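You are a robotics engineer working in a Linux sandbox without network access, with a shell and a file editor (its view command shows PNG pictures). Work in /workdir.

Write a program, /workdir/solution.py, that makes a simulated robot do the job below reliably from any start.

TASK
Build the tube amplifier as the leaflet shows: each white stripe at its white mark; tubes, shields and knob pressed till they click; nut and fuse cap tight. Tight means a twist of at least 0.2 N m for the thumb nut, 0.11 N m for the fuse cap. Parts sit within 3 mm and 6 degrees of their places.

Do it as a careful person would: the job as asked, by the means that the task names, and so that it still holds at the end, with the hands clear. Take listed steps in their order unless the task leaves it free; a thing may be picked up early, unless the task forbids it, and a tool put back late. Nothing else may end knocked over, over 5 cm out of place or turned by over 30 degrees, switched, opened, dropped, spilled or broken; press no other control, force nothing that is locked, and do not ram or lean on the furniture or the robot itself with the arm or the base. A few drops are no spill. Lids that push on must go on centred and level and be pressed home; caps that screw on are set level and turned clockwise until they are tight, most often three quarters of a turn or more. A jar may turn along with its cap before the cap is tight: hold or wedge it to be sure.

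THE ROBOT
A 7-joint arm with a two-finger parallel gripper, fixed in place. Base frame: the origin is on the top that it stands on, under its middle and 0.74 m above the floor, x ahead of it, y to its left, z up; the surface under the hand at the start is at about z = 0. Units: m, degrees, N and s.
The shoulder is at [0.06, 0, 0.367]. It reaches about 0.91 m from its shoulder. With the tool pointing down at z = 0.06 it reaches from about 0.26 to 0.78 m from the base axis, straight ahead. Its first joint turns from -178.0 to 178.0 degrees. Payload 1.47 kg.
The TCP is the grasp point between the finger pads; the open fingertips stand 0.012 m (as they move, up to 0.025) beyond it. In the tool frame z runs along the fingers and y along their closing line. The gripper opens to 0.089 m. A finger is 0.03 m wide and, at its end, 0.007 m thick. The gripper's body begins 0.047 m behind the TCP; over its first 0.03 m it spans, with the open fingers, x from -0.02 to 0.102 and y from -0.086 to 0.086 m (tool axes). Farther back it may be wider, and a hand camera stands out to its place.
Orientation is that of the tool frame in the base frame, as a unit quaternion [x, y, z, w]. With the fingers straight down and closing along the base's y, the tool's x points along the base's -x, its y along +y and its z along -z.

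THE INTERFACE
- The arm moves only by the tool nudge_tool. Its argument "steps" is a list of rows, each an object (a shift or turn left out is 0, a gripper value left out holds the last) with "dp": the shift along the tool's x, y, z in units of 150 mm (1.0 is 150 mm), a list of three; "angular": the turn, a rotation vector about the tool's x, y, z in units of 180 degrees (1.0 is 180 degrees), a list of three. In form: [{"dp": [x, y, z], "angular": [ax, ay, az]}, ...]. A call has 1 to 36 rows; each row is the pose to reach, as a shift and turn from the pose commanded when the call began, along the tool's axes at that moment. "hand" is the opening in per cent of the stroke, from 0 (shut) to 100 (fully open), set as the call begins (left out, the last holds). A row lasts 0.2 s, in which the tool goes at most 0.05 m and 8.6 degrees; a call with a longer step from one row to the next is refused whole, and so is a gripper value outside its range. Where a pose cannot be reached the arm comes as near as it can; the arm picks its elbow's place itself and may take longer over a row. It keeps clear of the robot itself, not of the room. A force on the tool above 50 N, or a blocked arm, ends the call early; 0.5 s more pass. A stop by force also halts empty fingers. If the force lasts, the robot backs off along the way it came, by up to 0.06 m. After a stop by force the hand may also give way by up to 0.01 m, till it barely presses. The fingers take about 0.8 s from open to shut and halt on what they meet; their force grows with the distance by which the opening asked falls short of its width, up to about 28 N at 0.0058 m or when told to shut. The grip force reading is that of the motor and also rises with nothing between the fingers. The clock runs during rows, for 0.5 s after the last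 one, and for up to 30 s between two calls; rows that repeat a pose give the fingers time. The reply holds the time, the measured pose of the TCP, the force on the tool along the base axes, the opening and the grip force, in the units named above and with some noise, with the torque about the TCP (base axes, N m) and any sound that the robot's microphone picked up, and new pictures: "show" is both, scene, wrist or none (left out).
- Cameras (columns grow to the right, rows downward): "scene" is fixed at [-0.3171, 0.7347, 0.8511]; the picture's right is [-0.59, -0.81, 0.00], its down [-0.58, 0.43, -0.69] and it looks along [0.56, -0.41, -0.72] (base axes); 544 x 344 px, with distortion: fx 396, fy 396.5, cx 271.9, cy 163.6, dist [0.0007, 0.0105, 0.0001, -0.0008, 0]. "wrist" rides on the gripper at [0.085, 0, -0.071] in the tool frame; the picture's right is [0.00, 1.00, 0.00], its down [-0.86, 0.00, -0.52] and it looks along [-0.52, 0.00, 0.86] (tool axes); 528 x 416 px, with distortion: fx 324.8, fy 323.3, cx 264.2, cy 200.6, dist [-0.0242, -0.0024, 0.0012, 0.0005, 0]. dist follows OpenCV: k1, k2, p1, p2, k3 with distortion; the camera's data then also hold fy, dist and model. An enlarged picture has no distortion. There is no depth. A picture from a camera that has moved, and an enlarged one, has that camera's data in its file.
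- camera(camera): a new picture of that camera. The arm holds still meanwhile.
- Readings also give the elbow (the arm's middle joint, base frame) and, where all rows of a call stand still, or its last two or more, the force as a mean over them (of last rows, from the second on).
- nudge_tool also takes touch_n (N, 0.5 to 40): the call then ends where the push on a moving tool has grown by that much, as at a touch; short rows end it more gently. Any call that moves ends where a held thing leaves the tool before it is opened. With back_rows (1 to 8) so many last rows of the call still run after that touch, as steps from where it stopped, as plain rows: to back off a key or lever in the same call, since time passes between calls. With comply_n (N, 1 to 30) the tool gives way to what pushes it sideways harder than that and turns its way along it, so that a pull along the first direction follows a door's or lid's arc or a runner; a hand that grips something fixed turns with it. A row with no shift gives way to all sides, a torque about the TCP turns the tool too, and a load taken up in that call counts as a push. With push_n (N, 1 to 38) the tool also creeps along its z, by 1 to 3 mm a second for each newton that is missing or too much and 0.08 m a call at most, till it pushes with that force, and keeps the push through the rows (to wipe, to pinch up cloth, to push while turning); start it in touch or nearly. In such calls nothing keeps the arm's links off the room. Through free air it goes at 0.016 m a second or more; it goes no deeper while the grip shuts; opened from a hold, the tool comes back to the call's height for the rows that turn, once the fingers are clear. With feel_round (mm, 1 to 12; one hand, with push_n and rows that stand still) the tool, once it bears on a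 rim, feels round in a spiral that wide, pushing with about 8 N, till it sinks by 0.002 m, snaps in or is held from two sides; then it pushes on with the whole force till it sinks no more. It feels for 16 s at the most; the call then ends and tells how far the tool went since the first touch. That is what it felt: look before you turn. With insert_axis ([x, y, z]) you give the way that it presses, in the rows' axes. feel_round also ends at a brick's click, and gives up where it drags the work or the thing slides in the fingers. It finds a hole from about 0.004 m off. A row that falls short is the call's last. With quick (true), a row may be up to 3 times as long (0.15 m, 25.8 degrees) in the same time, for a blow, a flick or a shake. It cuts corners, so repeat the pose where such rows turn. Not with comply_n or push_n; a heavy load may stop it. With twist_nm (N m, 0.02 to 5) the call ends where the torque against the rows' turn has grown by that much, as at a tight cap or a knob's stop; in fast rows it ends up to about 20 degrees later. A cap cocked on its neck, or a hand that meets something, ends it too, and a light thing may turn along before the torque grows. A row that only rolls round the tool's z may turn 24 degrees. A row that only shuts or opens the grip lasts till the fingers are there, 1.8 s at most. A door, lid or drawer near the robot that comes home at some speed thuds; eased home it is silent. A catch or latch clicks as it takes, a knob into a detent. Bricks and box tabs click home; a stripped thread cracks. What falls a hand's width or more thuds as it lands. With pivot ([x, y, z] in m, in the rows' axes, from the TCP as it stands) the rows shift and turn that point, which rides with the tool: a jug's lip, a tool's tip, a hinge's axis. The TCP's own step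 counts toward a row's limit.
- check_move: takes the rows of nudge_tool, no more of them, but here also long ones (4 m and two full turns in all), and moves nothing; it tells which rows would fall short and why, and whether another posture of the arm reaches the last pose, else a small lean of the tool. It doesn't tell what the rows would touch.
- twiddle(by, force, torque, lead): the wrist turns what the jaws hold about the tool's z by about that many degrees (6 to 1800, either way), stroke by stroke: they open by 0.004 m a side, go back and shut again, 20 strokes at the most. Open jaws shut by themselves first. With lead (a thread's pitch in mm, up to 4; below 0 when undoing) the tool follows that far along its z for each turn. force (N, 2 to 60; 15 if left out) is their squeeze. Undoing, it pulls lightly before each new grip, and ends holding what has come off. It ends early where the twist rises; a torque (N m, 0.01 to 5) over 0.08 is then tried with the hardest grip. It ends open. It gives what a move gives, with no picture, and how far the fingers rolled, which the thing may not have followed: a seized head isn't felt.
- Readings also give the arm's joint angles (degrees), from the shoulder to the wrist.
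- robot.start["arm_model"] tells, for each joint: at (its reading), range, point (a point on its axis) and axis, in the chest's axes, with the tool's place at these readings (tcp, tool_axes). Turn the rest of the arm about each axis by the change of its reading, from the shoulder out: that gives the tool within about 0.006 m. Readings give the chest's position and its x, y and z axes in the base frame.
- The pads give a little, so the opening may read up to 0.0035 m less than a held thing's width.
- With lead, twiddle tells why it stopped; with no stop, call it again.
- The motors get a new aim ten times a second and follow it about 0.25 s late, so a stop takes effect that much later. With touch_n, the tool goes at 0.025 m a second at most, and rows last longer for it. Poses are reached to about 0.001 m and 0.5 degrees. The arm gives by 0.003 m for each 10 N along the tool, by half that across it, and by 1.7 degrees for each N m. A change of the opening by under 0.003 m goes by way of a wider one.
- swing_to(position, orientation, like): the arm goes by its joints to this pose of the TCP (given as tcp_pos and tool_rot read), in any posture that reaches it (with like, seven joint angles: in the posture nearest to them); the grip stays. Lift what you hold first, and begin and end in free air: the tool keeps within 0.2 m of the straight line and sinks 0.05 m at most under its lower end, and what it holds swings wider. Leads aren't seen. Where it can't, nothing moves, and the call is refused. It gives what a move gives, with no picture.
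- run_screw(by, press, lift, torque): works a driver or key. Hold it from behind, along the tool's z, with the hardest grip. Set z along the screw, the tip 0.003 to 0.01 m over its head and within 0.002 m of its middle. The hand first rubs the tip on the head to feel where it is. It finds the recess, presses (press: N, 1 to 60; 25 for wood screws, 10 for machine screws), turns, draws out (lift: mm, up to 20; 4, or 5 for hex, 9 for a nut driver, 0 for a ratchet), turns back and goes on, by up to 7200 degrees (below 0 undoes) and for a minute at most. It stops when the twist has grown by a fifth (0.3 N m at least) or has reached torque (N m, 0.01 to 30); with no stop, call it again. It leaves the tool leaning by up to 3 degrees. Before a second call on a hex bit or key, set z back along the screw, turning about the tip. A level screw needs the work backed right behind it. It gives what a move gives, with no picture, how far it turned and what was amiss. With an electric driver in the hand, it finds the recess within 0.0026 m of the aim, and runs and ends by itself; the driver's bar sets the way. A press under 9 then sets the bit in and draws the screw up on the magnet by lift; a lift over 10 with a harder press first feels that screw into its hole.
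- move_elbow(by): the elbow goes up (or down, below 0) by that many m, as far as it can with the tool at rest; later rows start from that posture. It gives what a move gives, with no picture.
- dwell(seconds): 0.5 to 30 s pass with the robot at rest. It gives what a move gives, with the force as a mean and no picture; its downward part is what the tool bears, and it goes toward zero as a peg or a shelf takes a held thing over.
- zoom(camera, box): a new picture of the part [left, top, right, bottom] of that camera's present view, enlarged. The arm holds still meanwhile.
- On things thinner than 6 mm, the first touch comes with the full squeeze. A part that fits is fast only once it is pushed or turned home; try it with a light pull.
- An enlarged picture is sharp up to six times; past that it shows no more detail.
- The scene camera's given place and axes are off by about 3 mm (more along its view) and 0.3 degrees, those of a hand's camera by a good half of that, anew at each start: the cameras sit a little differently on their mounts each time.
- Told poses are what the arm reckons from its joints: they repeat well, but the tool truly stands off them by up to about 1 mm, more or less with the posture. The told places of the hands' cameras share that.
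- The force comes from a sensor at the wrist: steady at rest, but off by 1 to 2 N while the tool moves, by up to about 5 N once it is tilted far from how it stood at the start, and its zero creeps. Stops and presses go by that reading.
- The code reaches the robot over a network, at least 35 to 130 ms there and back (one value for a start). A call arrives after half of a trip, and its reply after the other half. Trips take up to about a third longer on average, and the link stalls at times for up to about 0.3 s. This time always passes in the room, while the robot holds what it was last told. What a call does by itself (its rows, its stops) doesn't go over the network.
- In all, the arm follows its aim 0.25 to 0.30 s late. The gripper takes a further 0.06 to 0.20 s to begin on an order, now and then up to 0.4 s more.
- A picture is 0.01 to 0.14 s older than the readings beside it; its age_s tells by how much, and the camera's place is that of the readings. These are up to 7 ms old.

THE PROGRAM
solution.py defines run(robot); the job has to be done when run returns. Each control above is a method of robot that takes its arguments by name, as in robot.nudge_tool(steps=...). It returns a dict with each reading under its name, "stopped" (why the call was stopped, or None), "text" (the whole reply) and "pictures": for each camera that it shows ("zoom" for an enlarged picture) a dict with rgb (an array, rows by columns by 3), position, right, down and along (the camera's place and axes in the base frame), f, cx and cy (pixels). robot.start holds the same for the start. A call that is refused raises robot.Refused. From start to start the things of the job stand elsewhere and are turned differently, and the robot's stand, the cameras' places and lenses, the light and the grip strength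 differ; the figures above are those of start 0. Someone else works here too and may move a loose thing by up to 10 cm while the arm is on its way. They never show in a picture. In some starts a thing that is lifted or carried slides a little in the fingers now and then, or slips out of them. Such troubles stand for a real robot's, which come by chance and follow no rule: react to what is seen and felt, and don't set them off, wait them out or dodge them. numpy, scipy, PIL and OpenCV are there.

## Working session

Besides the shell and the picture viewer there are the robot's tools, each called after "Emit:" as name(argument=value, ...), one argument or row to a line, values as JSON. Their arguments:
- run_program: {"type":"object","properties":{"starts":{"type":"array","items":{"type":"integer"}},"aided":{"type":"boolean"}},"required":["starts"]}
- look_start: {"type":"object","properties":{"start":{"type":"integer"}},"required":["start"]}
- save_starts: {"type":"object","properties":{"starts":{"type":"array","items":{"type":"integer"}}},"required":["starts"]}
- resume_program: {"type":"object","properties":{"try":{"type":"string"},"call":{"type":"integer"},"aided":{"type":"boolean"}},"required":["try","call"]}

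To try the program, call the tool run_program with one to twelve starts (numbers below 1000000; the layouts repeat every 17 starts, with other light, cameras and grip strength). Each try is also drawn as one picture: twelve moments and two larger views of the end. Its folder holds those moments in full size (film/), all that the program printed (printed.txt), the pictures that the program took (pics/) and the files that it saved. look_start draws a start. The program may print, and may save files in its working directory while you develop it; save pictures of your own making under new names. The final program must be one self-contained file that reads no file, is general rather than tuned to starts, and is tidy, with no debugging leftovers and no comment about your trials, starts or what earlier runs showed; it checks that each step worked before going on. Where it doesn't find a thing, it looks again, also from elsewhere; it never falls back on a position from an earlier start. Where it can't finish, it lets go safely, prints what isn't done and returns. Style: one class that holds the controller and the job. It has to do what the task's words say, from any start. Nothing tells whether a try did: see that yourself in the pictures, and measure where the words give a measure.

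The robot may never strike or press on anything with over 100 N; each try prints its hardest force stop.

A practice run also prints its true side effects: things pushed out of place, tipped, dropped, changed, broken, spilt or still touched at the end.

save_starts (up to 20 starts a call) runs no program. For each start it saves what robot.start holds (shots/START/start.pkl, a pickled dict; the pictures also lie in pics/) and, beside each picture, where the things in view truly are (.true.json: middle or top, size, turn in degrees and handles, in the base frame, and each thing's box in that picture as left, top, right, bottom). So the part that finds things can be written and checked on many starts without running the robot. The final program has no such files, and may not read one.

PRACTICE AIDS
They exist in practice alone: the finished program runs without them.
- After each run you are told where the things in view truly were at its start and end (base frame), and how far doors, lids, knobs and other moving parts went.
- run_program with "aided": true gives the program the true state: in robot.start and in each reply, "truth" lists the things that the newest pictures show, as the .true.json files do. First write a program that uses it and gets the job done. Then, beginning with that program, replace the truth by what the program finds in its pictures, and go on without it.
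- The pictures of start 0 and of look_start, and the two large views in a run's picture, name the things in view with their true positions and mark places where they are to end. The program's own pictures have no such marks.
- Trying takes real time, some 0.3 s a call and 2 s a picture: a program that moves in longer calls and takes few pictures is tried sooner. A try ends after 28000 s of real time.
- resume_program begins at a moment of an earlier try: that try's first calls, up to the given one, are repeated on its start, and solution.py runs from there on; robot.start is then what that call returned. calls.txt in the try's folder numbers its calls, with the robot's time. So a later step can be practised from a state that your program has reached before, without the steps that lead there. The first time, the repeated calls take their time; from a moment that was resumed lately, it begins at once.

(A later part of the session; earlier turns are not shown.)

```bash
cd /workdir; cat src/b_vision.py | sed -n 1,610p | head -c 29000
```

```text
# ---------------------------------------------------------------- pictures

def project(view, points):
    """Pixel places of points, and their depths."""
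    x, y, depth = np.moveaxis(apply(view.into, points), -1, 0)
    depth = np.maximum(depth, 1e-3)
    return np.stack([x, y], -1) / depth[..., None] * view.focal + view.centre, depth


def sample(image, pixels, outside=0.):
    """The image's values at these pixel places."""
    flat = pixels.reshape(-1, 2).astype(np.float32)
    grid = np.resize(flat, (len(flat) // 1000 + 1, 1000, 2))
    values = cv2.remap(image, grid, None, cv2.INTER_LINEAR, borderValue=(outside,) * 4)
    values = values.reshape((-1,) + image.shape[2:])[:len(flat)]
    return values.reshape(pixels.shape[:-1] + image.shape[2:])


def told_frame(picture):
    frame = shift(*picture['position'])
    frame[:3, :3] = Rotation.from_matrix(
        np.column_stack([picture[key] for key in ('right', 'down', 'along')])).as_matrix()
    return frame


def make_view(picture, frame, wood):
    """A picture without distortion, taken from this frame. `wood` is the table's colour."""
    focal = np.array([picture['f'], picture.get('fy', picture['f'])])
    centre = np.array([picture['cx'], picture['cy']]) - .5
    rgb = np.asarray(picture['rgb'], np.float32)
    seen = np.ones(rgb.shape[:2], np.float32)
    if picture.get('dist') is not None:
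        matrix = np.array([[focal[0], 0, centre[0]], [0, focal[1], centre[1]], [0, 0, 1]])
        rgb, seen = (cv2.undistort(image, matrix, np.array(picture['dist'], float))
                     for image in (rgb, seen))
    red, green, blue = np.moveaxis(np.log(blur(rgb, .6) + 8), -1, 0)
    inside = cv2.erode(np.uint8(seen > .99), np.ones((5, 5)), borderValue=0)
    return Record(tone=np.float32(np.dstack([red - green, blue - green, green])), wood=wood,
                  frame=frame, into=inverse(frame), focal=focal, centre=centre,
                  size=np.array(seen.shape[::-1]), limit=np.float32(9 * inside), maps={})


def changed(record, **fields):
    return Record(**{**vars(record), **fields})


def sees(view, points):
    """Which points the view shows."""
    pixels, depths = project(view, points)
    return (.01 < depths) & (depths < sample(view.limit, pixels))


def blur(image, sigma):
    return cv2.GaussianBlur(image, (0, 0), sigma)


def mask_hand(view, tool, opening):
    """Mark the part of the view that the fingers hide."""
    tip = fingertip(opening)
    for side in (-1, 1):
        for sections in (((0, .007), (.022, .012), (.058, .028)), ((.055, .04), (.075, .045))):
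            corners = [(x, side * (opening / 2 + y), tip - back) for back, thick in sections
                       for x in (-.015, .016) for y in (-.001, thick)]
            outline = cv2.convexHull(np.int32(project(view, apply(tool, corners))[0]))
            cv2.fillConvexPoly(view.limit, outline, 0)
    view.limit = cv2.erode(view.limit, np.ones((5, 5)))


def mask_solids(view, solids):
    """The view with a note, at each pixel, of how far it sees before a solid is in the way."""
    columns, rows = np.meshgrid(*(np.arange(1.5, size, 4) for size in view.size))
    rays = np.dstack([(np.dstack([columns, rows]) - view.centre) / view.focal, 1 + 0 * rows])
    nearest = np.full(rows.shape, 9.)
    for solid in solids:
        local = solid.into @ view.frame
        half, ways = solid.half + [solid.corner, solid.corner, 0], rays @ local[:3, :3].T + 1e-9
        walls = [(side * half - local[:3, 3]) / ways for side in (-1, 1)]
        enter, leave = np.minimum(*walls).max(-1), np.maximum(*walls).min(-1)
        nearest = np.minimum(nearest, np.where((0 < enter) & (enter < leave), enter + .004, 9))
    nearest = cv2.resize(np.float32(nearest), view.limit.shape[::-1], interpolation=cv2.INTER_NEAREST)
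    return changed(view, limit=np.minimum(view.limit, nearest), maps={})


def edge_map(view, grain):
    """The view's edges as doubled directions, at a grain given in pixels, and its depth limit."""
    grain = 2 ** (max(round(2 * np.log2(grain)), -1) / 2)
    if grain not in view.maps:
        sigma = max(.7, grain / 2)
        tone = blur(view.tone, sigma)
        across, down = (cv2.Sobel(tone, -1, *order) * np.float32([2.5, 2, 1]) * sigma ** .5 / 8
                        for order in ((1, 0), (0, 1)))
        xx, yy, xy = dot(across, across), dot(down, down), dot(across, down)
        contrast = blur(xx + yy, 2 * sigma) + .035 ** 2
        edges = blur(np.dstack([xx - yy, 2 * xy]) / contrast[..., None], .8 * grain)
        view.maps = {**dict(list(view.maps.items())[-2:]),
                     grain: np.float32(np.dstack([edges, view.limit]))}
    return view.maps[grain]


# Shapes are given in millimetres. An edge sample is a row of: place, the stretch of edge that it
# stands for, and the normals of the two faces that meet there. A paint sample is a row of: place,
# normal, and how the colour differs from the table's wood (log of red and of blue over green).
WOOD = (.2, -.37)
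GREY, BRASS, RED, BROWN, BEECH, CREAM = (
    (-.14, .27), (.11, -.7), (.55, .17), (.28, .1), (.08, 0), (-.07, .16))


def edge(start, end, first=UP, second=UP, weight=1., count=6):
    stretch = (np.array(end) - start) / count
    return [[*(start + (k + .5) * stretch), *(weight * stretch), *first, *second]
            for k in range(count)]


def ring(radius, z, first=UP, second=None, weight=1., at=(0, 0), count=16):
    """A circle where a flat face meets the round side, or else the second face."""
    return [[*(radius * out + [*at, z]), *(weight * 2 * np.pi * radius / count * along), *first,
             *(out if second is None else second)]
            for out, along, _ in turn('z', np.arange(count) * 360 / count)[:, :3, :3].swapaxes(1, 2)]


def flanks(radius, low, high, weight=1.):
    """The outline of a round side, for an eye toward x."""
    return [row for y in (-radius, radius) for row in edge(
        (.09 * radius, y, low), (.09 * radius, y, high), (1, 0, 0), (1, 0, 0), weight, 5)]


def drum(radius, low, high, weight=1.):
    return (ring(radius, low, -UP, weight=weight) + flanks(radius, low, high, weight)
            + ring(radius, high, weight=weight))


def button(radius, height):
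    """A drum with a groove under its bevelled top."""
    return (ring(radius, .3, -UP) + flanks(radius, .3, height - 2.6)
            + ring(radius, height - 2.6, weight=.7) + ring(radius - .3, height - 1.3, weight=.5)
            + ring(radius - 1.3, height, UP, UP, .7))


def cuboid(size_x, size_y, low, high, at=(0, 0), weight=1.):
    half, rows = np.array([size_x, size_y, 0]) / 2, []
    for out, along, _ in turn('z', np.arange(0, 360, 90))[:, :3, :3].swapaxes(1, 2):
        first, last = ((out + side * along) * half + [*at, 0] for side in (-1, 1))
        rows += edge(first + high * UP, last + high * UP, out, UP, weight)
        rows += edge(first + low * UP, last + low * UP, out, -UP, weight / 2, 3)
        rows += edge(last + low * UP, last + high * UP, out, along, weight, 3)
    return rows


def top_paint(colour, radius, z, at=(0, 0), count=4, face=UP):
    return [[*(radius * out + [*at, z]), *face, *colour]
            for out in turn('z', 45 + np.arange(count) * 360 / count)[:, :3, 0]]


def side_paint(colour, radius, *heights):
    return [[*(radius * out + z * UP), *(out - .4 * np.array([1, 0, 0])), *colour]
            for z in heights for out in turn('z', [-35, 35])[:, :3, 0]]


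def wall_paint(colour, spots, *heights):
    """Paint on glossy walls, which show their own colour only when the thing lies on its side."""
    return [[*spot, z, *unit(np.array(spot)), -.9, *colour] for spot in spots for z in heights]


def shape(edges, paint, key, is_round=True):
    """`key` is the height of a spot on the axis near which the thing always shows edges."""
    edges, paint = np.array(edges, float), np.array(paint, float)
    edges[:, :6] /= 1000
    paint[:, :3] /= 1000
    return Record(edges=edges, paint=paint, key=key / 1000, is_round=is_round,
                  total=length(edges[:, 3:6]).sum())


def tube(glass, plate, micas, getter, base):
    edges = (drum(15.3, 13.6, 30) + flanks(glass, 39, getter[1] - 6, .4) + flanks(plate, *micas, .7)
             + flanks(9.5, 2, 13, .3) + ring(*getter, UP, -UP, 1.3))
    for z in micas:
        edges += ring(.855 * glass, z, UP, -UP, .6)
    paint = top_paint(GREY, 4, getter[1] + 3) + side_paint(GREY, 4, *np.linspace(*micas, 4)[1:3])
    return shape(edges, paint + side_paint(base, 15.4, 17, 24), 31)


def chassis_shape(taken=()):
    """The chassis without the mounts that are taken."""
    def is_free(at):
        return all(length(np.array(at) - 1000 * np.array(mount)) > 5 for mount in taken)

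    edges, paint = cuboid(269, 158.4, 49.9, 50, (.5, 0), .4), []
    for x, y in 1000 * np.array(PARTS['tall tube'].mounts + PARTS['short tube'].mounts):
        edges += cuboid(4.3, 9.3, 49.9, 50, (x, y - 25.9))[::2]
        if is_free((x, y)):
            edges += ring(16.7, 63, UP, UP, 2, (x, y))
            paint += top_paint(CREAM, 13, 63, (x, y))
    if is_free((46.8, -46.5)):
        edges += ring(8, 68.6, UP, UP, 2, (46.8, -46.5))
    size = (47, 61, 50, 104) if is_free((82.4, 35.8)) else (55, 69, 50, 108)
    edges += cuboid(*size, (82.4, 35.8), .3) + cuboid(4.3, 9.3, 49.9, 50, (105.2, -23))
    return shape(edges, paint + top_paint(GREY, 15, 50, (-52, 3)), 63, False)


def slots(radius, width, low, high):
    """Three long openings in a round side."""
    rows = []
    for out, along, _ in turn('z', [0, 120, 240])[:, :3, :3].swapaxes(1, 2):
        face, ends = out, [radius * out + z * UP for z in (low, high)]
        for side in (-width / 2 * along, width / 2 * along):
            rows += edge(ends[0] + side + 2 * UP, ends[1] + side - 2 * UP, face, face)
        for end in ends:
            rows += edge(end - width / 4 * along, end + width / 4 * along, face, face, 3, 2)
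    return rows


def leaflet_shape():
    corners = np.array([(-210, -94, 0), (210, -94, 0), (210, 48, 265), (-210, 48, 265)])
    front = (0, -.88, .47)
    edges = [row for k in range(4) for row in edge(corners[k - 1], corners[k], front, UP, count=16)]
    paint = [[*(row[:3] + .04 * (corners.mean(0) - row[:3])), *front, *GREY] for row in edges]
    return shape(edges, paint, 0, False)


SHAPES = {
    'cover': shape(cuboid(55, 69, 0, 57.6) + ring(3.6, 58, UP, UP, 2),
                   top_paint(RED, 24, 58, count=8) + top_paint(RED, 20, 0, face=-UP)
                   + wall_paint(RED, [(28, 0), (-28, 0), (0, 35), (0, -35)], 20, 40), 58, False),
    'thumb nut': shape(drum(13.6, 3.5, 13.8) + ring(3.4, 13.8, UP, UP, count=8),
                       top_paint(BRASS, 8, 14) + top_paint(BRASS, 8, 0, face=-UP), 14),
    'fuse': shape(drum(3.1, .3, 6.8) + flanks(2.9, 7, 25) + drum(3.1, 24.9, 31.6),
                  top_paint(GREY, 0, 32, count=1) + side_paint(GREY, 2, 10, 20), 16),
    'fuse cap': shape(button(12.9, 25), top_paint(GREY, 7, 25) + side_paint(GREY, 12, 12)
                      + top_paint(GREY, 11, 0, face=-UP), 25),
    'knob': shape(button(15.7, 18.2), top_paint(BROWN, 9, 18) + side_paint(BROWN, 15, 8)
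                  + top_paint(BROWN, 11, 0, face=-UP), 18),
    'tall tube': tube(17.9, 10.1, (41, 84.2), (12.7, 97), BROWN),
    'short tube': tube(14.1, 6, (41.2, 56.5), (9.9, 70), GREY),
    'shield': shape(ring(19.9, 77.6) + ring(17, 78, UP, UP) + flanks(19.8, 0, 78, .5)
                    + ring(19.9, 0, -UP, weight=.5), top_paint(GREY, 18.4, 78, count=8)
                    + wall_paint(GREY, [(19.5, 0)], 8, 16, 24, 72), 78),
    'block': shape(cuboid(44, 44, 0, 14), top_paint(BEECH, 20, 14, count=8), 14, False),
    'holder': shape(cuboid(124, 124, 0, 18) + [row for x, y in RACKS['holder'].holes for row in
                                               ring(9.8, 18, UP, UP, 1.5, (1e3 * x, 1e3 * y), 8)],
                    top_paint(BEECH, 22, 18, count=8) + top_paint(BEECH, 72, 18), 18, False),
    'socket': shape(ring(16.7, 63, UP, UP), top_paint(CREAM, 11, 63), 63),
    'chassis': chassis_shape(),
    'leaflet': leaflet_shape(),
}
# The edges that tell a fallen part's top from its foot, or a fuse from a pair of lines.
MARKS = {kind: shape(edges, top_paint(GREY, 0, 0), 0, kind not in ('cover', 'shield')) for kind, edges in {
    'cover': ring(3.6, 58, UP, UP, 5),
    'thumb nut': ring(7.7, 0, -UP, -UP) + ring(4.4, 0, -UP, -UP),
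    'fuse': [row for z in (.2, 6.8, 25.2, 31.8) for row in ring(3, z)],
    'fuse cap': ring(9, 0, -UP, -UP),
    'knob': ring(4.7, 0, -UP, -UP) + ring(3.2, 1, -UP, -UP),
    'shield': slots(19.4, 8, 34, 66),
}.items()}
FUSE_END = shape(drum(3.1, 24.9, 31.6), top_paint(GREY, 0, 32, count=1), 32)
# The least edge score of a part that sits in its place, and the score of a thing in plain sight.
SEATED = {'cover': .36, 'thumb nut': .4, 'fuse': .22, 'fuse cap': .28, 'knob': .34,
          'tall tube': .22, 'short tube': .2, 'shield': .36}
PLAIN = {'holder': .85, 'block': .85, 'cover': 1., 'thumb nut': 1., 'fuse': .4, 'fuse cap': 1.,
         'knob': .85, 'tall tube': .55, 'short tube': .55, 'shield': .95}


def match(form, frames, views, grain):
    """How well the views show the shape at each of these frames: by its edges, by its colours."""
    if frames[..., 0, 0].size > 4000:
        chunks = np.array_split(frames.reshape(-1, 4, 4), frames[..., 0, 0].size // 3000 + 1)
        scores = np.hstack([match(form, chunk, views, grain) for chunk in chunks])
        return scores.reshape((2,) + frames.shape[:-2])
    stack, sums = frames.reshape(-1, 4, 4), np.zeros((4, frames[..., 0, 0].size))
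    for view in views:
        pixels, depths = project(view, stack[:, :3, 3] + form.key * stack[:, :3, 2])
        near = (np.abs(pixels - view.size / 2) < view.size / 2
                + .04 * view.focal / np.maximum(depths, .1)[:, None]).all(-1) & (depths > .04)
        if not near.any():
            continue
        poses = stack[near]
        eyes = dot(poses[:, :3, :3].swapaxes(1, 2), (view.frame - poses)[:, None, :3, 3])
        if form.is_round:
            poses = poses @ turn('z', heading(eyes))
            eyes = np.c_[length(eyes[:, :2]), 0 * eyes[:, 1], eyes[:, 2]]
        lens = np.c_[np.diag(view.focal), view.centre]
        lens = np.float32(np.vstack([lens, UP]) @ (view.into @ poses)[:, :3]).swapaxes(0, 1)
        edges = edge_map(view, grain * view.focal[0] / np.median(depths[near]))

        def facing(places, normals):
            return np.float32(eyes) @ np.float32(normals.T) > dot(places, normals)

        def look(image, places):
            x, y, depth = lens @ np.float32(np.c_[places, np.ones(len(places))].T)
            depth = np.maximum(depth, .01)
            x, y = x / depth, y / depth
            return x, y, depth, *cv2.split(cv2.remap(image, x, y, cv2.INTER_LINEAR))

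        places, stretches, *normals = np.split(form.edges, 4, 1)
        x, y, depth, even, odd, limit = look(edges, places)
        dx, dy, dz = lens[..., :3] @ np.float32(stretches.T / view.focal[0])
        dx, dy = dx - x * dz, dy - y * dz
        size = np.sqrt(dx * dx + dy * dy) + 1e-9
        seen = (depth < limit) & (facing(places, normals[0]) | facing(places, normals[1]))
        sums[0, near] += (seen * (even * (dy * dy - dx * dx) - 2 * odd * dx * dy) / size).sum(1)
        sums[1, near] += (seen * size).sum(1)
        places, normals, colours = np.split(form.paint, [3, 6], 1)
        x, y, depth, red, blue, _ = look(view.tone, places)
        seen = (depth < cv2.remap(view.limit, x, y, cv2.INTER_NEAREST)) & facing(places, normals)
        red, blue = red - view.wood[0], blue - view.wood[1]
        a, b = np.float32(colours.T / dot(colours, colours))
        alike = np.clip(1.5 * (red * a + blue * b), -.5, 1) - np.abs(red * b - blue * a).clip(.3, 1.3)
        sums[2, near] += (seen * (alike + .3)).sum(1)
        sums[3, near] += seen.sum(1)
    scores = sums[::2] / (sums[1::2] + [[.4 * form.total], [.2 * len(form.paint)]])
    return scores.reshape((2,) + frames.shape[:-2])


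def refine(form, frames, views, freedom, grains, axes=None):
    """Fit a stack of frames to the views. Returns the frames and their scores.

    `freedom` holds the first steps along and about x, y and z, in the base's or in other `axes`.
    """
    random, axes = np.random.default_rng(0), np.eye(3) if axes is None else axes[:3, :3]
    pivots = shift(*(frames[:, :3, 3] + form.key * frames[:, :3, 2]).T)[:, None]
    steps = np.diag(np.r_[freedom[:3], np.radians(freedom[3:])])
    mean, spread = np.zeros((len(frames), 1, 6)), np.array([steps] * len(frames))
    count = 25 * np.count_nonzero(freedom)
    weights = np.log(count // 5 + .5) - np.log(np.arange(1, count // 5 + 1))
    weights = (weights / weights.sum())[:, None]

    def placed(changes):
        turns = spin((changes[..., 3:] @ axes.T).reshape(-1, 3)).reshape(changes.shape[:2] + (4, 4))
        return moved(pivots @ turns @ inverse(pivots) @ frames[:, None], changes[..., :3] @ axes.T)

    for grain in np.repeat(grains, 3):
        trials = random.normal(size=(count, spread.shape[1])) @ spread
        edges, colours = match(form, placed(mean + trials), views, grain)
        order = np.argsort(-edges - .1 * colours, 1)[:, :len(weights), None]
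        best = np.take_along_axis(trials, order, 1)
        mean = mean + (weights * best).sum(1, keepdims=True)
        spread = np.concatenate([.9 * np.sqrt(weights) * best, .4 * spread], 1)
    frames = placed(mean)[:, 0]
    return frames, match(form, frames, views, .001)


def resting_frames(kind, pose):
    """The ways in which a thing rests on a flat place, with its key spot over the origin."""
    form = SHAPES[kind]
    if pose == 'lying':
        spec, slope = PARTS[kind], 94 if kind == 'short tube' else 90
        sides = [(spec.width, 0)] + ([(spec.depth, 90)] if hasattr(spec, 'depth') else [])
        return np.vstack([shift(z=width / 2) @ turn('z', np.arange(0, 360, 10.)) @ turn('y', slope)
                          @ turn('z', roll) @ shift(z=-form.key) for width, roll in sides])
    frames = turn('z', np.arange(0, 1 if form.is_round else 180 if kind == 'cover' else 90, 9.))
    return frames @ shift(z=PARTS[kind].height) @ turn('x', 180) if pose == 'overturned' else frames


def poses_of(kind, tidy):
    """The poses in which a thing can rest outside a rack: as it is laid out, or after a fall."""
    if tidy or kind in RACKS:
        return {'tall tube': ['lying'], 'short tube': ['standing', 'lying'],
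                'fuse': []}.get(kind, ['standing'])
    return ['standing', 'lying'] + ([] if 'tube' in kind or kind == 'fuse' else ['overturned'])


def likeness(thing):
    """How well the thing was seen: about 1 where it is truly there."""
    if thing.kind == 'fuse' and thing.fallen:
        return (thing.scores[0] - .12) / .3
    return (thing.scores[0] + .2 * thing.scores[1]) / PLAIN[thing.kind]


def busy_map(view, scale):
    """How many edges lie round each pixel; `scale` is in pixels to the metre."""
    return blur(length(edge_map(view, .001 * scale)[..., :2]), .011 * scale)


def spot_map(view, scale):
    """How much each pixel differs from all that lies 2 cm away, as a small thing does."""
    size, least = np.int32(view.size * 1000 / scale), .4
    tone = cv2.resize(blur(view.tone, .001 * scale), size) * np.float32([2.5, 2, 1])
    for x, y in 20 * turn('z', np.arange(0, 360, 10))[:, :2, 0]:
        other = cv2.warpAffine(tone, np.float32([[1, 0, x], [0, 1, y]]), size,
                               borderMode=cv2.BORDER_REPLICATE)
        least = np.minimum(least, np.sqrt(np.einsum('ijk,ijk->ij', tone - other, tone - other)))
    return cv2.resize(cv2.dilate(least, np.ones((5, 5))), view.size)


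def likeliest(places, views, count, mapping):
    """The places that stand out most in these maps of the views."""
    total, seen = 0, .2
    for view in views:
        (pixels, depths), visible = project(view, places), sees(view, places)
        if visible.any():
            image = mapping(view, view.focal[0] / np.median(depths[visible]))
            total, seen = total + visible * sample(image, pixels), seen + visible
    return np.argsort(-total / seen + np.zeros(len(places)))[:count]


def detect(kind, pose, places, views, count):
    """The likeliest things of a kind that rest on these places."""
    form, rests = SHAPES[kind], resting_frames(kind, pose)
    keys = places + apply(rests[0], [form.key * UP])
    if kind == 'fuse':
        places = places[likeliest(keys, views, 150, spot_map)]
        places = np.vstack([places + (x, y, 0) for x in (-.001, .001) for y in (-.001, .001)])
    elif kind in PARTS:
        places = places[likeliest(keys, views, max(len(places) // 10, 25000 // len(rests)), busy_map)]
    elif kind in RACKS:
        places = places[::3]
    frames = shift(*places.T)[:, None] @ rests
    edges, colours = match(form, frames, views, {'fuse': .0012, 'holder': .004}.get(kind, .0025))
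    scores, chosen, floors = edges + .12 * colours, [], []
    while len(chosen) < count and scores.max(initial=0) > 0:
        place, rest = np.unravel_index(scores.argmax(), scores.shape)
        chosen.append(frames[place, rest])
        floors.append(places[place, 2])
        alike = (dot(rests[:, :3, 2], rests[rest, :3, 2]) > .8) | (kind == 'fuse')
        scores[np.ix_(length(places - places[place]) < .012, alike)] = 0
    if not chosen:
        return []
    grain = .001 if kind == 'fuse' else .002
    frames, scores = refine(form, np.array(chosen), views,
                            [grain, grain, 0, 0, 0, 4 * (len(rests) > 1)], (grain, grain / 2))
    return [Record(kind=kind, frame=frame, floor=floor, scores=score, fallen=False)
            for frame, floor, score in zip(frames, floors, scores.T)]


def settle(thing, views):
    """The thing as the views show it, shifted and turned a little on what it rests on."""
    form = SHAPES[thing.kind]
    turning = 0 if form.is_round and abs(thing.frame[2, 2]) > .99 else 2
    frames, scores = refine(form, thing.frame[None], views, [.002, .002, 0, 0, 0, turning],
                            (.002, .001, .0005))
    return changed(thing, frame=frames[0], scores=scores[:, 0])


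def find_pose(part, views):
    """How a fallen part rests close to where it was seen. Its marks tell its top from its foot."""
    def worth(thing):
        if part.kind not in MARKS:
            return thing.scores[0]
        rolls = turn('z', np.arange(0, 120 if part.kind == 'shield' else 1, 4.))
        marks = match(MARKS[part.kind], thing.frame @ rolls, views, .0005)[0].max()
        hidden = thing.frame[2, 2] * (-1 if part.kind == 'cover' else 1) > .7
        return thing.scores[0] + (marks if part.kind == 'fuse' else marks - .25 * (not hidden))

    height = PARTS[part.kind].height
    ticks = np.arange(-.6 * height - .014, .6 * height + .015, .004)
    places = [(*(middle(part)[:2] + (x, y)), part.floor) for x in ticks for y in ticks]
    frames = [thing.frame for pose in poses_of(part.kind, False)
              for thing in detect(part.kind, pose, np.array(places), views, 4)] + [part.frame]
    if part.kind in MARKS:
        frames += [frame @ shift(z=height) @ turn('x', 180) for frame in frames
                   if part.kind != 'fuse' or not is_upright(frame)]
    return max((settle(changed(part, frame=frame), views) for frame in frames), key=worth)


def find_grip(kind, tool, grip, view):
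    """How a part sits between the pads, as it may have slid from `grip`."""
    ticks = np.linspace(-.008, .008, 33)
    x, z, pitch = map(np.ravel, np.meshgrid(ticks, ticks, np.linspace(-8, 8, 11)))
    grips = shift(x, 0, z) @ turn('y', pitch) @ grip
    edges, _ = match(SHAPES[kind], tool @ grips, [view], .0005)
    return grips[np.argmax(edges - 10 * np.hypot(x, z) - .00035 * np.abs(pitch) / PARTS[kind].height)]


def find_stripe(thing, views):
    """The turn about its axis that brings the thing's x to its white stripe, and the contrast."""
    yaws = np.arange(360.)
    outward = turn('z', yaws)[:, None, :3, 0]
    if thing.kind == 'knob':
        places, normals = outward * np.linspace(.008, .013, 6)[:, None] + .018 * UP, UP
    else:
        places, normals = outward * .0156 + np.linspace(.017, .029, 6)[:, None] * UP, outward
    places, normals = apply(thing.frame, places), normals @ thing.frame[:3, :3].T
    total, weight = 0, .3
    for view in views:
        light = sample(view.tone[..., 2], project(view, places)[0])
        light = np.mean([np.roll(light, step, 0) for step in range(-4, 5)], 0)
        facing = dot(unit(view.frame[:3, 3] - places), normals)
        facing = np.clip(facing - .1, 0, 1) * sees(view, places)
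        facing = np.minimum(np.roll(facing, 14, 0), np.roll(facing, -14, 0))
        beside = np.maximum(np.roll(light, 17, 0), np.roll(light, -17, 0))
        total, weight = total + (facing * (light - beside)).sum(1), weight + facing.sum(1)
    contrast = np.roll(total / weight, 180 - np.argmax(total / weight))
    peak = np.maximum(contrast - contrast.max() / 2, 0)[165:196]
    yaw = np.argmax(total / weight) + np.average(np.arange(-15, 16), weights=peak + 1e-9)
    return wrap(yaw), contrast.max()


def sits_well(part, view):
    """Whether the view shows the part within 3 mm of its frame, and no stripe off its mark."""
    offsets = np.array(list(itertools.product(np.linspace(-1, 1, 7), repeat=3))) * [.0015, .0015, .003]
    frames = moved(part.frame, offsets)
    edges, _ = match(FUSE_END if part.kind == 'fuse' else SHAPES[part.kind], frames, [view], .0006)
    if hasattr(PARTS[part.kind], 'mark'):
        best = frames[np.argmax(edges - 15 * length(offsets))]
        yaw, contrast = find_stripe(changed(part, frame=best), [view])
        if contrast > .5 and abs(yaw) > 6:
            return False
    return edges.max() > SEATED[part.kind]


def best_fit(form, frames, views, grain):
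    """The best of many frames for a large thing that stands on the table, and its edge score."""
    frames = frames.reshape(-1, 4, 4)
    edges, colours = match(form, frames, views, grain)
    frames, scores = refine(form, frames[np.argsort(-edges - .1 * colours)[:12]], views,
                            [grain, grain, 0, 0, 0, 1.5], (grain, grain / 2, .002))
    return frames[scores[0].argmax()], scores[0].max()


def find_chassis(views):
    """Search all round the robot for sockets, and fit the chassis to them."""
    ticks = np.arange(-.6, .6, .005)
    places = np.array([(x, y, 0) for x in ticks for y in ticks if .1 < np.hypot(x, y) < .6])
    sockets = np.array([thing.frame for thing in detect('socket', 'standing', places, views, 24)])
    mounts = np.array(PARTS['tall tube'].mounts + PARTS['short tube'].mounts)
    poses = turn('z', np.arange(0, 360, 3.))[:, None] @ shift(*-mounts.T)
    return best_fit(SHAPES['chassis'], sockets[:, None, None] @ poses, views, .004)


def follow_chassis(chassis, form, views):
    """Where the chassis stands now, close to where it stood or else farther off, and the score."""
    (frame,), ((score,), _) = refine(form, chassis[None], views, [.002, .002, 0, 0, 0, 1],
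                                     (.002, .001, .0005))
    if score > .35:
        return frame, score
    ticks = np.arange(-.1, .101, .007)
    places = shift(*np.meshgrid(ticks, ticks))[..., None, :, :]
    return best_fit(form, chassis @ places @ turn('z', np.arange(-24, 25, 3)), views, .004)


def find_leaflet(views, table):
    ticks = np.arange(-.2, .2, .01)
    places = shift(*np.meshgrid(ticks, .25 + ticks / 2))[..., None, :, :]
    return best_fit(SHAPES['leaflet'], table @ places @ turn('z', np.arange(-12, 13, 2)), views, .008)


def camera_correction(views, chassis):
    """How the hand camera truly sits on its mount, from views of the chassis at rest.

    Returns that as a frame in the camera's told axes, and the frame of the chassis.
    """
    rows = [np.c_[np.zeros((6, 2)), np.diag([1 / .003] * 3 + [1 / .003] * 3), np.zeros(6)]]
    spot, yaws = shift(-.05, 0, .06), []
    for view in views:
        if not sees(view, apply(chassis @ spot, [(-.04, 0, 0), (.04, 0, 0), (0, .04, 0)])).all():
            continue
        (frame,), (edges, _) = refine(SHAPES['chassis'], chassis[None], [view],
                                      [.004, .004, .002, 0, 0, 1], (.003, .0015, .0007, .0004))
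        if edges > .5:
            seen, axes = (view.into @ frame @ spot)[:3, 3], view.into[:3, :3]
            weight = (np.eye(3) - .75 * np.outer(unit(seen), unit(seen))) / (.001 * seen[2])
            rows.append(weight @ np.c_[axes[:, :2], -np.eye(3), np.cross(np.eye(3), seen),
                                       axes @ ((frame - chassis) @ spot)[:3, 3]])
            yaws.append(heading((inverse(chassis) @ frame)[:3, 0]))
    if len(yaws) < 3:
        raise RuntimeError('the chassis is not seen well enough')
    rows = np.vstack(rows)
    fit = np.linalg.lstsq(rows[:, :-1], rows[:, -1], rcond=None)[0]
    return (shift(*fit[2:5]) @ spin(fit[
```

```bash
cd /workdir; tail -c 400 src/b_vision.py; for f in y_aided y_dev y_stress z_log y_exp; do echo "## $f"; cat src/$f.py; done; cat dev/mk.sh dev/lg.sh dev/res.py dev/st.py; ls; ls runs 2>/dev/null | tail
```

```text
e, size in zip(profiles, TABLE):
            span = round(size / step)
            centres = ticks[2:-2 - span] + size / 2
            fit = np.where(np.abs(centres) < .1, profile[span:] - profile[:-span], -np.inf)
            score += fit.max()
            middle.append(centres[fit.argmax()])
        best = max(best, (score, frame @ shift(*middle)), key=lambda entry: entry[0])
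    return best[1]
## y_aided

KIND={'transformer cover':'cover','thumb nut':'thumb nut','fuse block':'block','fuse':'fuse','fuse cap':'fuse cap','amplifier knob':'knob','tall vacuum tube':'tall tube','short vacuum tube':'short tube','tube shield':'shield','tube holder':'holder'}
## y_dev
import sys
def _spy(name, text, callers=None):
    inner = globals()[name]
    def outer(*a, **k):
        r = inner(*a, **k); who = sys._getframe(1).f_code.co_name
        if callers is None or who in callers: print(who, text(r, *a, **k))
        return r
    globals()[name] = outer
def _fit(r, p, v): return f'{p.kind} {r.scores} like {likeness(r):.2f} moved {((r.frame - p.frame)[:3, 3] * 1000).round(1)} axis {r.frame[:3, 2].round(2)}'
_spy('settle', _fit, ('measure', 'check_place')); _spy('find_pose', _fit)
_spy('find_stripe', lambda r, p, v: f'stripe {r[0]:.1f} {r[1]:.2f}')
_spy('find_grip', lambda r, k, t, g, v: f'{k} {((r - g)[:3, 3] * 1000).round(1)} {np.degrees(rotation_vector(r @ inverse(g))).round(1)}')
_spy('follow_chassis', lambda r, c, f, v: f'{r[1]:.2f} {((inverse(c) @ r[0])[:2, 3] * 1000).round(1)} {heading((inverse(c) @ r[0])[:3, 0]):.2f}')
_spy('match', lambda r, *a: f'edges {r[0].max():.2f}', ('sits_well',))
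_spy('sits_well', lambda r, p, v: f'{p.kind} {r}')
class Dev(AmplifierBuilder):
    def locate(s,kind):
        s.subject=kind; part=super().locate(kind)
        if part: print('=====',kind,part.frame[:3,3],'upright' if part.frame[2,2]>.7 else 'lying' if part.frame[2,2]>-.7 else 'overturned')
        return part
    def choose(s,part,targets,limit=np.inf,mounting=False,**k):
        p=super().choose(part,targets,limit,mounting,**k)
        print('plan', '' if mounting else 'stand' if is_upright(targets[0]) else 'lay', '' if mounting else part.kind, '%.1f/%.0f'%(p.cost,np.degrees(np.arccos(np.clip(-p.grasp[2,2],-1,1)))) if p else None); return p
    def take_stock(s,views,places,least):
        old=list(s.loose); super().take_stock(views,places,least)
        print('stock',len(views),least,*[f'{t.kind} {likeness(t):.2f} {(middle(t)*1000).round()}' for t in s.loose if not any(t is o for o in old)],'missing',s.missing())
    def height_over(s,target):
        h=super().height_over(target)
        if sys._getframe(1).f_code.co_name=='insert': print('height',s.held.kind,round(h*1000,1),s.clicked,((s.tool@s.grip-target)[:2,3]@s.chassis[:2,:2]*1000).round(1))
        return h
    def is_tight(s,pivot,torque):
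        r=super().is_tight(pivot,torque); print('tight',r,s.reply['moment']); return r
## y_stress

class Dev(Dev):
    def drop(s,mount):
        rnd=s.rnd; plan=s.plan; part=s.held
        way=s.route(s.tool,moved(plan.target@plan.turn,plan.rise*UP)@inverse(s.grip),s.spheres(),part)
        share=rnd.uniform(-.4,.6); path=np.vstack([line(s.tool,way.across[0],8),way.across]); k=int(max(share,0)*len(path))
        if share<0: s.move(moved(s.tool,share*.15*UP)); path=line(s.tool,moved(s.tool,.04*UP),6)
        if k>1: s.follow(path[:k])
        print('DROP',part.kind,round(share,2),s.tool[:3,3],s.reply['time_s']); s.held=None
        s.follow(path[max(k-1,0):max(k-1,0)+6],.015,hand=percent(s.reply['opening']+.012)); s.held=part
        s.fingers(0)
    def mount(s,mount):
        if s.todo: s.todo=False; s.drop(mount)
        print('GOT',s.held.kind,s.reply['time_s']); s.put_back()
    def inspect(s,part):
        ok=s.measure(part); c=[t for t in s.robot.truth if KIND.get(t['name'])==part.kind]
        if c: t=min(c,key=lambda t:length(t['centre']-middle(part))); print('  truth',part.kind,ok,'tilt',t.get('tilt'),'mine',round(np.degrees(np.arccos(part.frame[2,2].clip(-1,1)))),'err',((middle(part)-t['centre'])*1000).round(1))
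        if ok: return True
        s.doubt(part); s.search(middle(part)); return False
    def build(s):
        s.rnd=np.random.default_rng(int(s.robot.start['pictures']['wrist']['rgb'].astype(int).sum()))
        s.survey(); s.surveyed=True
        kinds=['cover','thumb nut','fuse','fuse cap','knob','shield',s.rnd.choice(['tall tube','short tube'])]; s.rnd.shuffle(kinds)
        for kind in kinds:
            s.todo=True; kind=str(kind); t=s.reply['time_s']
            ok=s.fit3(kind); print('All' if ok else 'Not',kind,round(s.reply['time_s']-t))
            if not ok:
                if s.held: s.fingers(s.reply['opening']+PLAY); s.rise()
                break
    def fit3(s,kind):
        trouble=None
        for attempt in range(4):
            try:
                if trouble: s.recover(False)
                if not s.fetch(kind,PARTS[kind].mounts[0]): return False
                s.mount(None); return True
            except RuntimeError as e:
                trouble=e; print(('' if attempt else ' ')+f'{kind}: {e}')
                if 'nowhere' in str(e): break
        return False
## z_log


# ===== development harness =====
import pickle, time
class Logged:
    def __init__(s, robot):
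        s.r = robot; s.Refused = robot.Refused; s.start = robot.start; s.n = 0; s.truth = robot.start.get('truth', []); s.pics = []; s.owner = None; s.limit = globals().get('LIMIT', 1700)
    def __getattr__(s, name):
        def call(**k):
            import inspect
            who = '/'.join([f.function for f in inspect.stack(0)[1:7] if f.function not in ('follow', 'call', 'build', 'run', 'picture', 'close_up', 'fit', 'fetch', 'persist', 'prepare', '<module>', '_run_code', 'run_path', '_run_module_code', 'move')][:3][::-1])
            s.n += 1
            if s.owner and s.owner.reply['time_s'] > s.start['time_s'] + s.limit: raise SystemError('dev time limit')
            try: r = getattr(s.r, name)(**k)
            except s.Refused as e:
                print(s.n, who, name, 'REFUSED', str(e)[:200]); raise
            extra = [l[:60 if name != 'check_move' and l.startswith('stopped') else 170] for l in r['text'].split('\n') if l and not l.startswith(('time_s', 'tcp_pos', 'tool_rot', 'contact_force', 'moment', 'opening', 'finger_force', 'joint', 'elbow', 'chest', 'stops so', 'truth', 'mean f', 'pic'))]
            if name in ('camera', 'zoom'):
                s.truth = r.get('truth', []); o = s.owner
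                p = list(r['pictures'].values())[0]
                s.pics.append(dict(n=s.n, who=who, pic={a: b for a, b in p.items() if a != 'rgb'}, camera=k['camera'], truth=s.truth, tool=o.tool.copy(), opening=o.reply['opening'], held=o.held and o.held.kind, grip=o.grip, q=o.reply['joint angles'],
                                   subject=getattr(o, 'subject', None), mount=o.camera, state=pickle.dumps(dict(chassis=o.chassis, table=o.table, leaflet=o.leaflet, loose=o.loose, fitted=o.fitted, camera=o.camera, wood=o.wood))))
                print(s.n, who, name)
            elif name == 'check_move':
                print(s.n, who, 'check', extra)
            else:
                print(s.n, who, len(k.get('steps', [])), {a: (round(b, 2) if isinstance(b, float) else b) for a, b in k.items() if a not in ('steps', 'insert_axis', 'position', 'orientation', 'like', 'pivot')} or '', 't%.0f' % r['time_s'], 'p', *np.round(np.array(r['tcp_pos']) * 1000, 1), 'F', *r['contact_force'], 'Mz', r['moment'][2], 'o%.1f' % (1000 * r['opening']), 'q', *np.round(r['joint angles']).astype(int), extra or '')
            return r
        return call
    def save(s):
        pickle.dump(s.pics, open('pics.pkl', 'wb'))
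def run(robot):
    np.set_printoptions(precision=4, suppress=True, linewidth=200)
    log = Logged(robot)
    b = globals().get('Dev', AmplifierBuilder)(log); log.owner = b
    import contextlib
    try:
        with open('log.txt', 'w') as f, contextlib.redirect_stdout(f): b.build()
    except SystemError as e: print(e)
    finally:
        print(*[l[:150] for l in open('log.txt') if l.startswith(('All', 'Not', 'NO ', 'survey:', 'TROUBLE') + tuple(k + ':' for k in PARTS))][:12], sep='', end='')
        print(*[l[:40] + l[l.find('[\'the'):][:60] + '\n' for l in open('log.txt') if 'leant' in l][:3], end='')
        import resource; log.save(); print('cpu', round(time.process_time()), 'MB', resource.getrusage(0).ru_maxrss // 1000, 'calls', log.n, 'pics', len(log.pics), 'robot time', b.reply['time_s'])
## y_exp

class Dev(Dev):
    def build(s):
        views = [s.scene_picture()]
        s.move(moved(s.tool,(.42-s.tool[2,3])*UP))
        s.chassis,score=find_chassis([s.scene_picture(),s.picture()])
        b=heading(s.chassis[:3,3]-SHOULDER)
        home = turn('z', b) @ shift(.32, 0, .42)
        home = moved(home @ turn('x', 180), SHOULDER * [1, 1, 0])
        if not s.swing(home, joints_for(home)): s.move(home)
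        views += [s.scene_picture(), s.picture()]
        s.chassis, score = follow_chassis(s.chassis, SHAPES['chassis'], views[2:])
        s.table = find_table(views, s.chassis)
        print('table',s.table[:3,3],heading(s.table[:3,0]),b)
        p=home[:3,3]+[0,0,.03]
        for a in (75,10):
            T=shift(*p)@turn('z',heading(s.table[:3,0])+a)@turn('y',-55)@turn('z',180)@turn('x',180)
            s.move(shift(*p)@turn('z',b+90)@turn('x',180)) if a==75 else 0
            s.move(T); s.picture()
#!/bin/bash
cd /workdir/src; f="a_geometry.py b_vision.py c_builder.py"; for x in "$@"; do f="$f $x"; done; cat $f > /workdir/solution.py; python3 -m py_compile /workdir/solution.py && wc -l /workdir/solution.py
#!/bin/bash
# lg.sh RUN : summary lines of a log
grep -vE '^[0-9]+ |^stroke' runs/$1*/log.txt | cut -c1-${2:-170}
"""res.py snippet.py RUN:CALL [RUN:CALL ...] : solution.py that restores the state of the last picture at or before CALL (chosen by the time reading) and runs exp(b)."""
import sys,pickle,glob,base64,subprocess,zlib,re
D=[]
for a in sys.argv[2:]:
    name,call=a.split(':'); run=glob.glob('/workdir/runs/%s*'%name)[0]; call=int(call); PP=pickle.load(open(run+'/pics.pkl','rb'))
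    P=[p for p in PP if p['n']<=call][-1]; wrist=[p for p in PP if p['camera']=='wrist' and 'dist' in p['pic']][0]['pic']
    line=[l for l in open(run+'/log.txt') if l.startswith('%d '%call)][0]; pos=[float(x)/1000 for x in line.split(' p ')[1].split()[:3]]
    D.append(dict(state=P['state'],held=P['held'],grip=P['grip'],subject=P['subject'],lens=wrist,pos=pos)); print(P['n'],P['who'],P['held'],line[:150])
blob=base64.b64encode(zlib.compress(pickle.dumps(D))).decode()
subprocess.run(['/workdir/dev/mk.sh','y_aided.py','y_dev.py','z_log.py'])
open('/workdir/solution.py','a').write('''
import base64,zlib
_D=pickle.loads(zlib.decompress(base64.b64decode(%r)))
class Dev(Dev):
    def __init__(s,robot):
        d=min(_D,key=lambda d:length(np.array(d['pos'])-robot.start['tcp_pos']))
        robot.start={**robot.start,'pictures':{'wrist':{**d['lens'],'rgb':np.zeros((416,528,3))}}}
        super().__init__(robot)
        for k,v in pickle.loads(d['state']).items(): setattr(s,k,v)
        s.subject=d['subject']; s.surveyed=True; s.lens=make_view(robot.start['pictures']['wrist'],s.camera,WOOD)
        if d['held']: s.held=[p for p in s.loose if p.kind==d['held']][0]; s.grip=d['grip']
    def build(s): exp(s)
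'''%blob+open(sys.argv[1]).read())
import sys; sys.path[:0]=['/workdir','/workdir/dev']
import solution as S
from solution import *
from data import *
from mont import mont
np.set_printoptions(precision=3,suppress=True,linewidth=200)
def builder(p):
    b=AmplifierBuilder.__new__(AmplifierBuilder); vars(b).update(mistaken=[],out_of_reach=[],held=None,grip=None,tidy=True,tool=p['tool'],reply={'opening':p['opening'],'joint angles':p['q']}); vars(b).update(pickle.loads(p['state']))
    if p['held']: b.held=[t for t in b.loose if t.kind==p['held']][0]; b.grip=p['grip']
    return b
def at(P,n): return [p for p in P if p['n']==n][0]
__pycache__
dev
pics
runs
shots
solution.py
src
start0
029_start127
030_start132
031_start136
031_start137
031_start138
031_start139
031_start140
031_start141
031_start142
031_start143
```

```bash
cd /workdir; bash dev/lg.sh 031_start142 170 | tail -80
```

```text
measure fuse [0.3791 0.3264] like 1.11 moved [ 0.4 -0.3  0. ] axis [0. 0. 1.]
===== fuse [ 0.109  -0.1711  0.    ] upright
plan   2.5/25
check_place fuse [0.2829 0.    ] like 0.71 moved [ 0.2 -0.7  0. ] axis [0. 0. 1.]
check_grip fuse [0. 0. 0.] [-0. -0. -0.]
check_chassis 0.43 [-1.   0.3] 0.10
height fuse 16.3 False [0.2 0.6]
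height fuse -2.1 False [-1.1 -0. ]
check_chassis 0.53 [-0.4  0.3] -0.27
sits_well edges 0.30
is_seated fuse True
measure fuse cap [0.6685 0.5816] like 0.78 moved [0.3 0.1 0. ] axis [0. 0. 1.]
===== fuse cap [ 0.1355 -0.3212  0.    ] upright
plan   4.7/16
check_place fuse cap [0.5835 0.4106] like 0.67 moved [ 0.3 -0.4  0. ] axis [0. 0. 1.]
check_grip fuse cap [0. 0. 0.] [ 0. -0.  0.]
check_chassis 0.42 [-0.3  0.1] 0.04
height fuse cap 5.7 False [0.1 0.3]
tight True [-0.04, 0.11, 0.2]
check_chassis 0.56 [ 0.1 -0.1] 0.07
sits_well edges 0.52
is_seated fuse cap True
measure knob [0.6851 0.4815] like 0.92 moved [ 0.2 -0.1  0. ] axis [0. 0. 1.]
measure stripe -145.7 1.21
===== knob [ 0.1508 -0.2622  0.    ] upright
plan   2.9/16
check_place knob [0.5541 0.5937] like 0.79 moved [-0.8 -0.6  0. ] axis [0. 0. 1.]
check_grip knob [ 0.   0.  -0.5] [0. 0. 0.]
check_grip stripe 2.2 0.22
check_chassis 0.35 [0.7 0.8] -0.11
height knob 0.6 True [-0.2  1.3]
check_chassis 0.35 [ 0.2 -0. ] -0.32
sits_well edges 0.48
sits_well stripe 0.5 1.14
is_seated knob True
measure tall tube [0.4327 0.6064] like 1.01 moved [-0.1 -0.2  0. ] axis [0. 0. 1.]
measure stripe 125.1 0.91
===== tall tube [0.431  0.1897 0.005 ] upright
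plan   0.0/0
check_place tall tube [0.3519 0.5238] like 0.83 moved [ 0.1 -0.3  0. ] axis [0. 0. 1.]
check_grip tall tube [ 0.5  0.  -1. ] [ 0. -0. -0.]
check_grip stripe 0.0 0.00
check_chassis 0.53 [ 1. -0.] 0.19
height tall tube 0.5 True [ 0.  -0.2]
check_chassis 0.66 [-0.6 -0.4] -0.15
sits_well edges 0.32
sits_well stripe -1.6 1.24
is_seated tall tube True
measure tall tube [0.4525 0.8351] like 1.13 moved [-0.5  0.5  0. ] axis [0.68 0.73 0.  ]
===== tall tube [0.5408 0.0566 0.0175] lying
plan stand tall tube 2.2/65
check_place tall tube [0.3408 0.6414] like 0.85 moved [-0.7 -0.5  0. ] axis [0.68 0.73 0.  ]
check_grip tall tube [-0.9  0.   2.2] [ 0.  -1.6  0. ]
check_grip stripe 161.1 0.10
height tall tube 10.6 False [-0.2  0.5]
height tall tube 7.7 False [ 0.2 -0. ]
height tall tube 1.8 False [5.5 0.8]
measure tall tube [0.171  0.4315] like 0.47 moved [-3.5  0.3  0. ] axis [ 0.03 -0.    1.  ]
stock 4 0.75 missing ['tall tube']
stock 14 0.7 tall tube 0.72 [439. 182.  56.] missing []
measure tall tube [0.1483 0.524 ] like 0.46 moved [-4.  -1.7  0. ] axis [0. 0. 1.]
stock 6 0.75 missing ['tall tube']
stock 14 0.7 missing ['tall tube']
stock 14 0.58 missing ['tall tube']
stock 6 0.75 missing ['tall tube']
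stock 12 0.7 missing ['tall tube']
stock 14 0.58 tall tube 0.67 [434. 182.  68.] missing []
measure tall tube [0.147  0.4361] like 0.43 moved [-4.3  0.2  0. ] axis [0. 0. 1.]
stock 5 0.75 missing ['tall tube']
stock 14 0.7 missing ['tall tube']
stock 14 0.58 missing ['tall tube']
stock 6 0.75 missing ['tall tube']
stock 13 0.7 tall tube 0.73 [429. 183.  56.] missing []
measure tall tube [0.1559 0.6049] like 0.50 moved [-0.5  2.2  0. ] axis [0. 0. 1.]
measure stripe 79.8 0.03
measure tall tube [0.1357 0.6383] like 0.48 moved [0.2 0.1 0. ] axis [0. 0. 1.]
stock 5 0.75 missing ['tall tube']
stock 14 0.7 missing ['tall tube']
stock 14 0.58 missing ['tall tube']
Not done: tall tube, short tube, short tube, shield, shield
```

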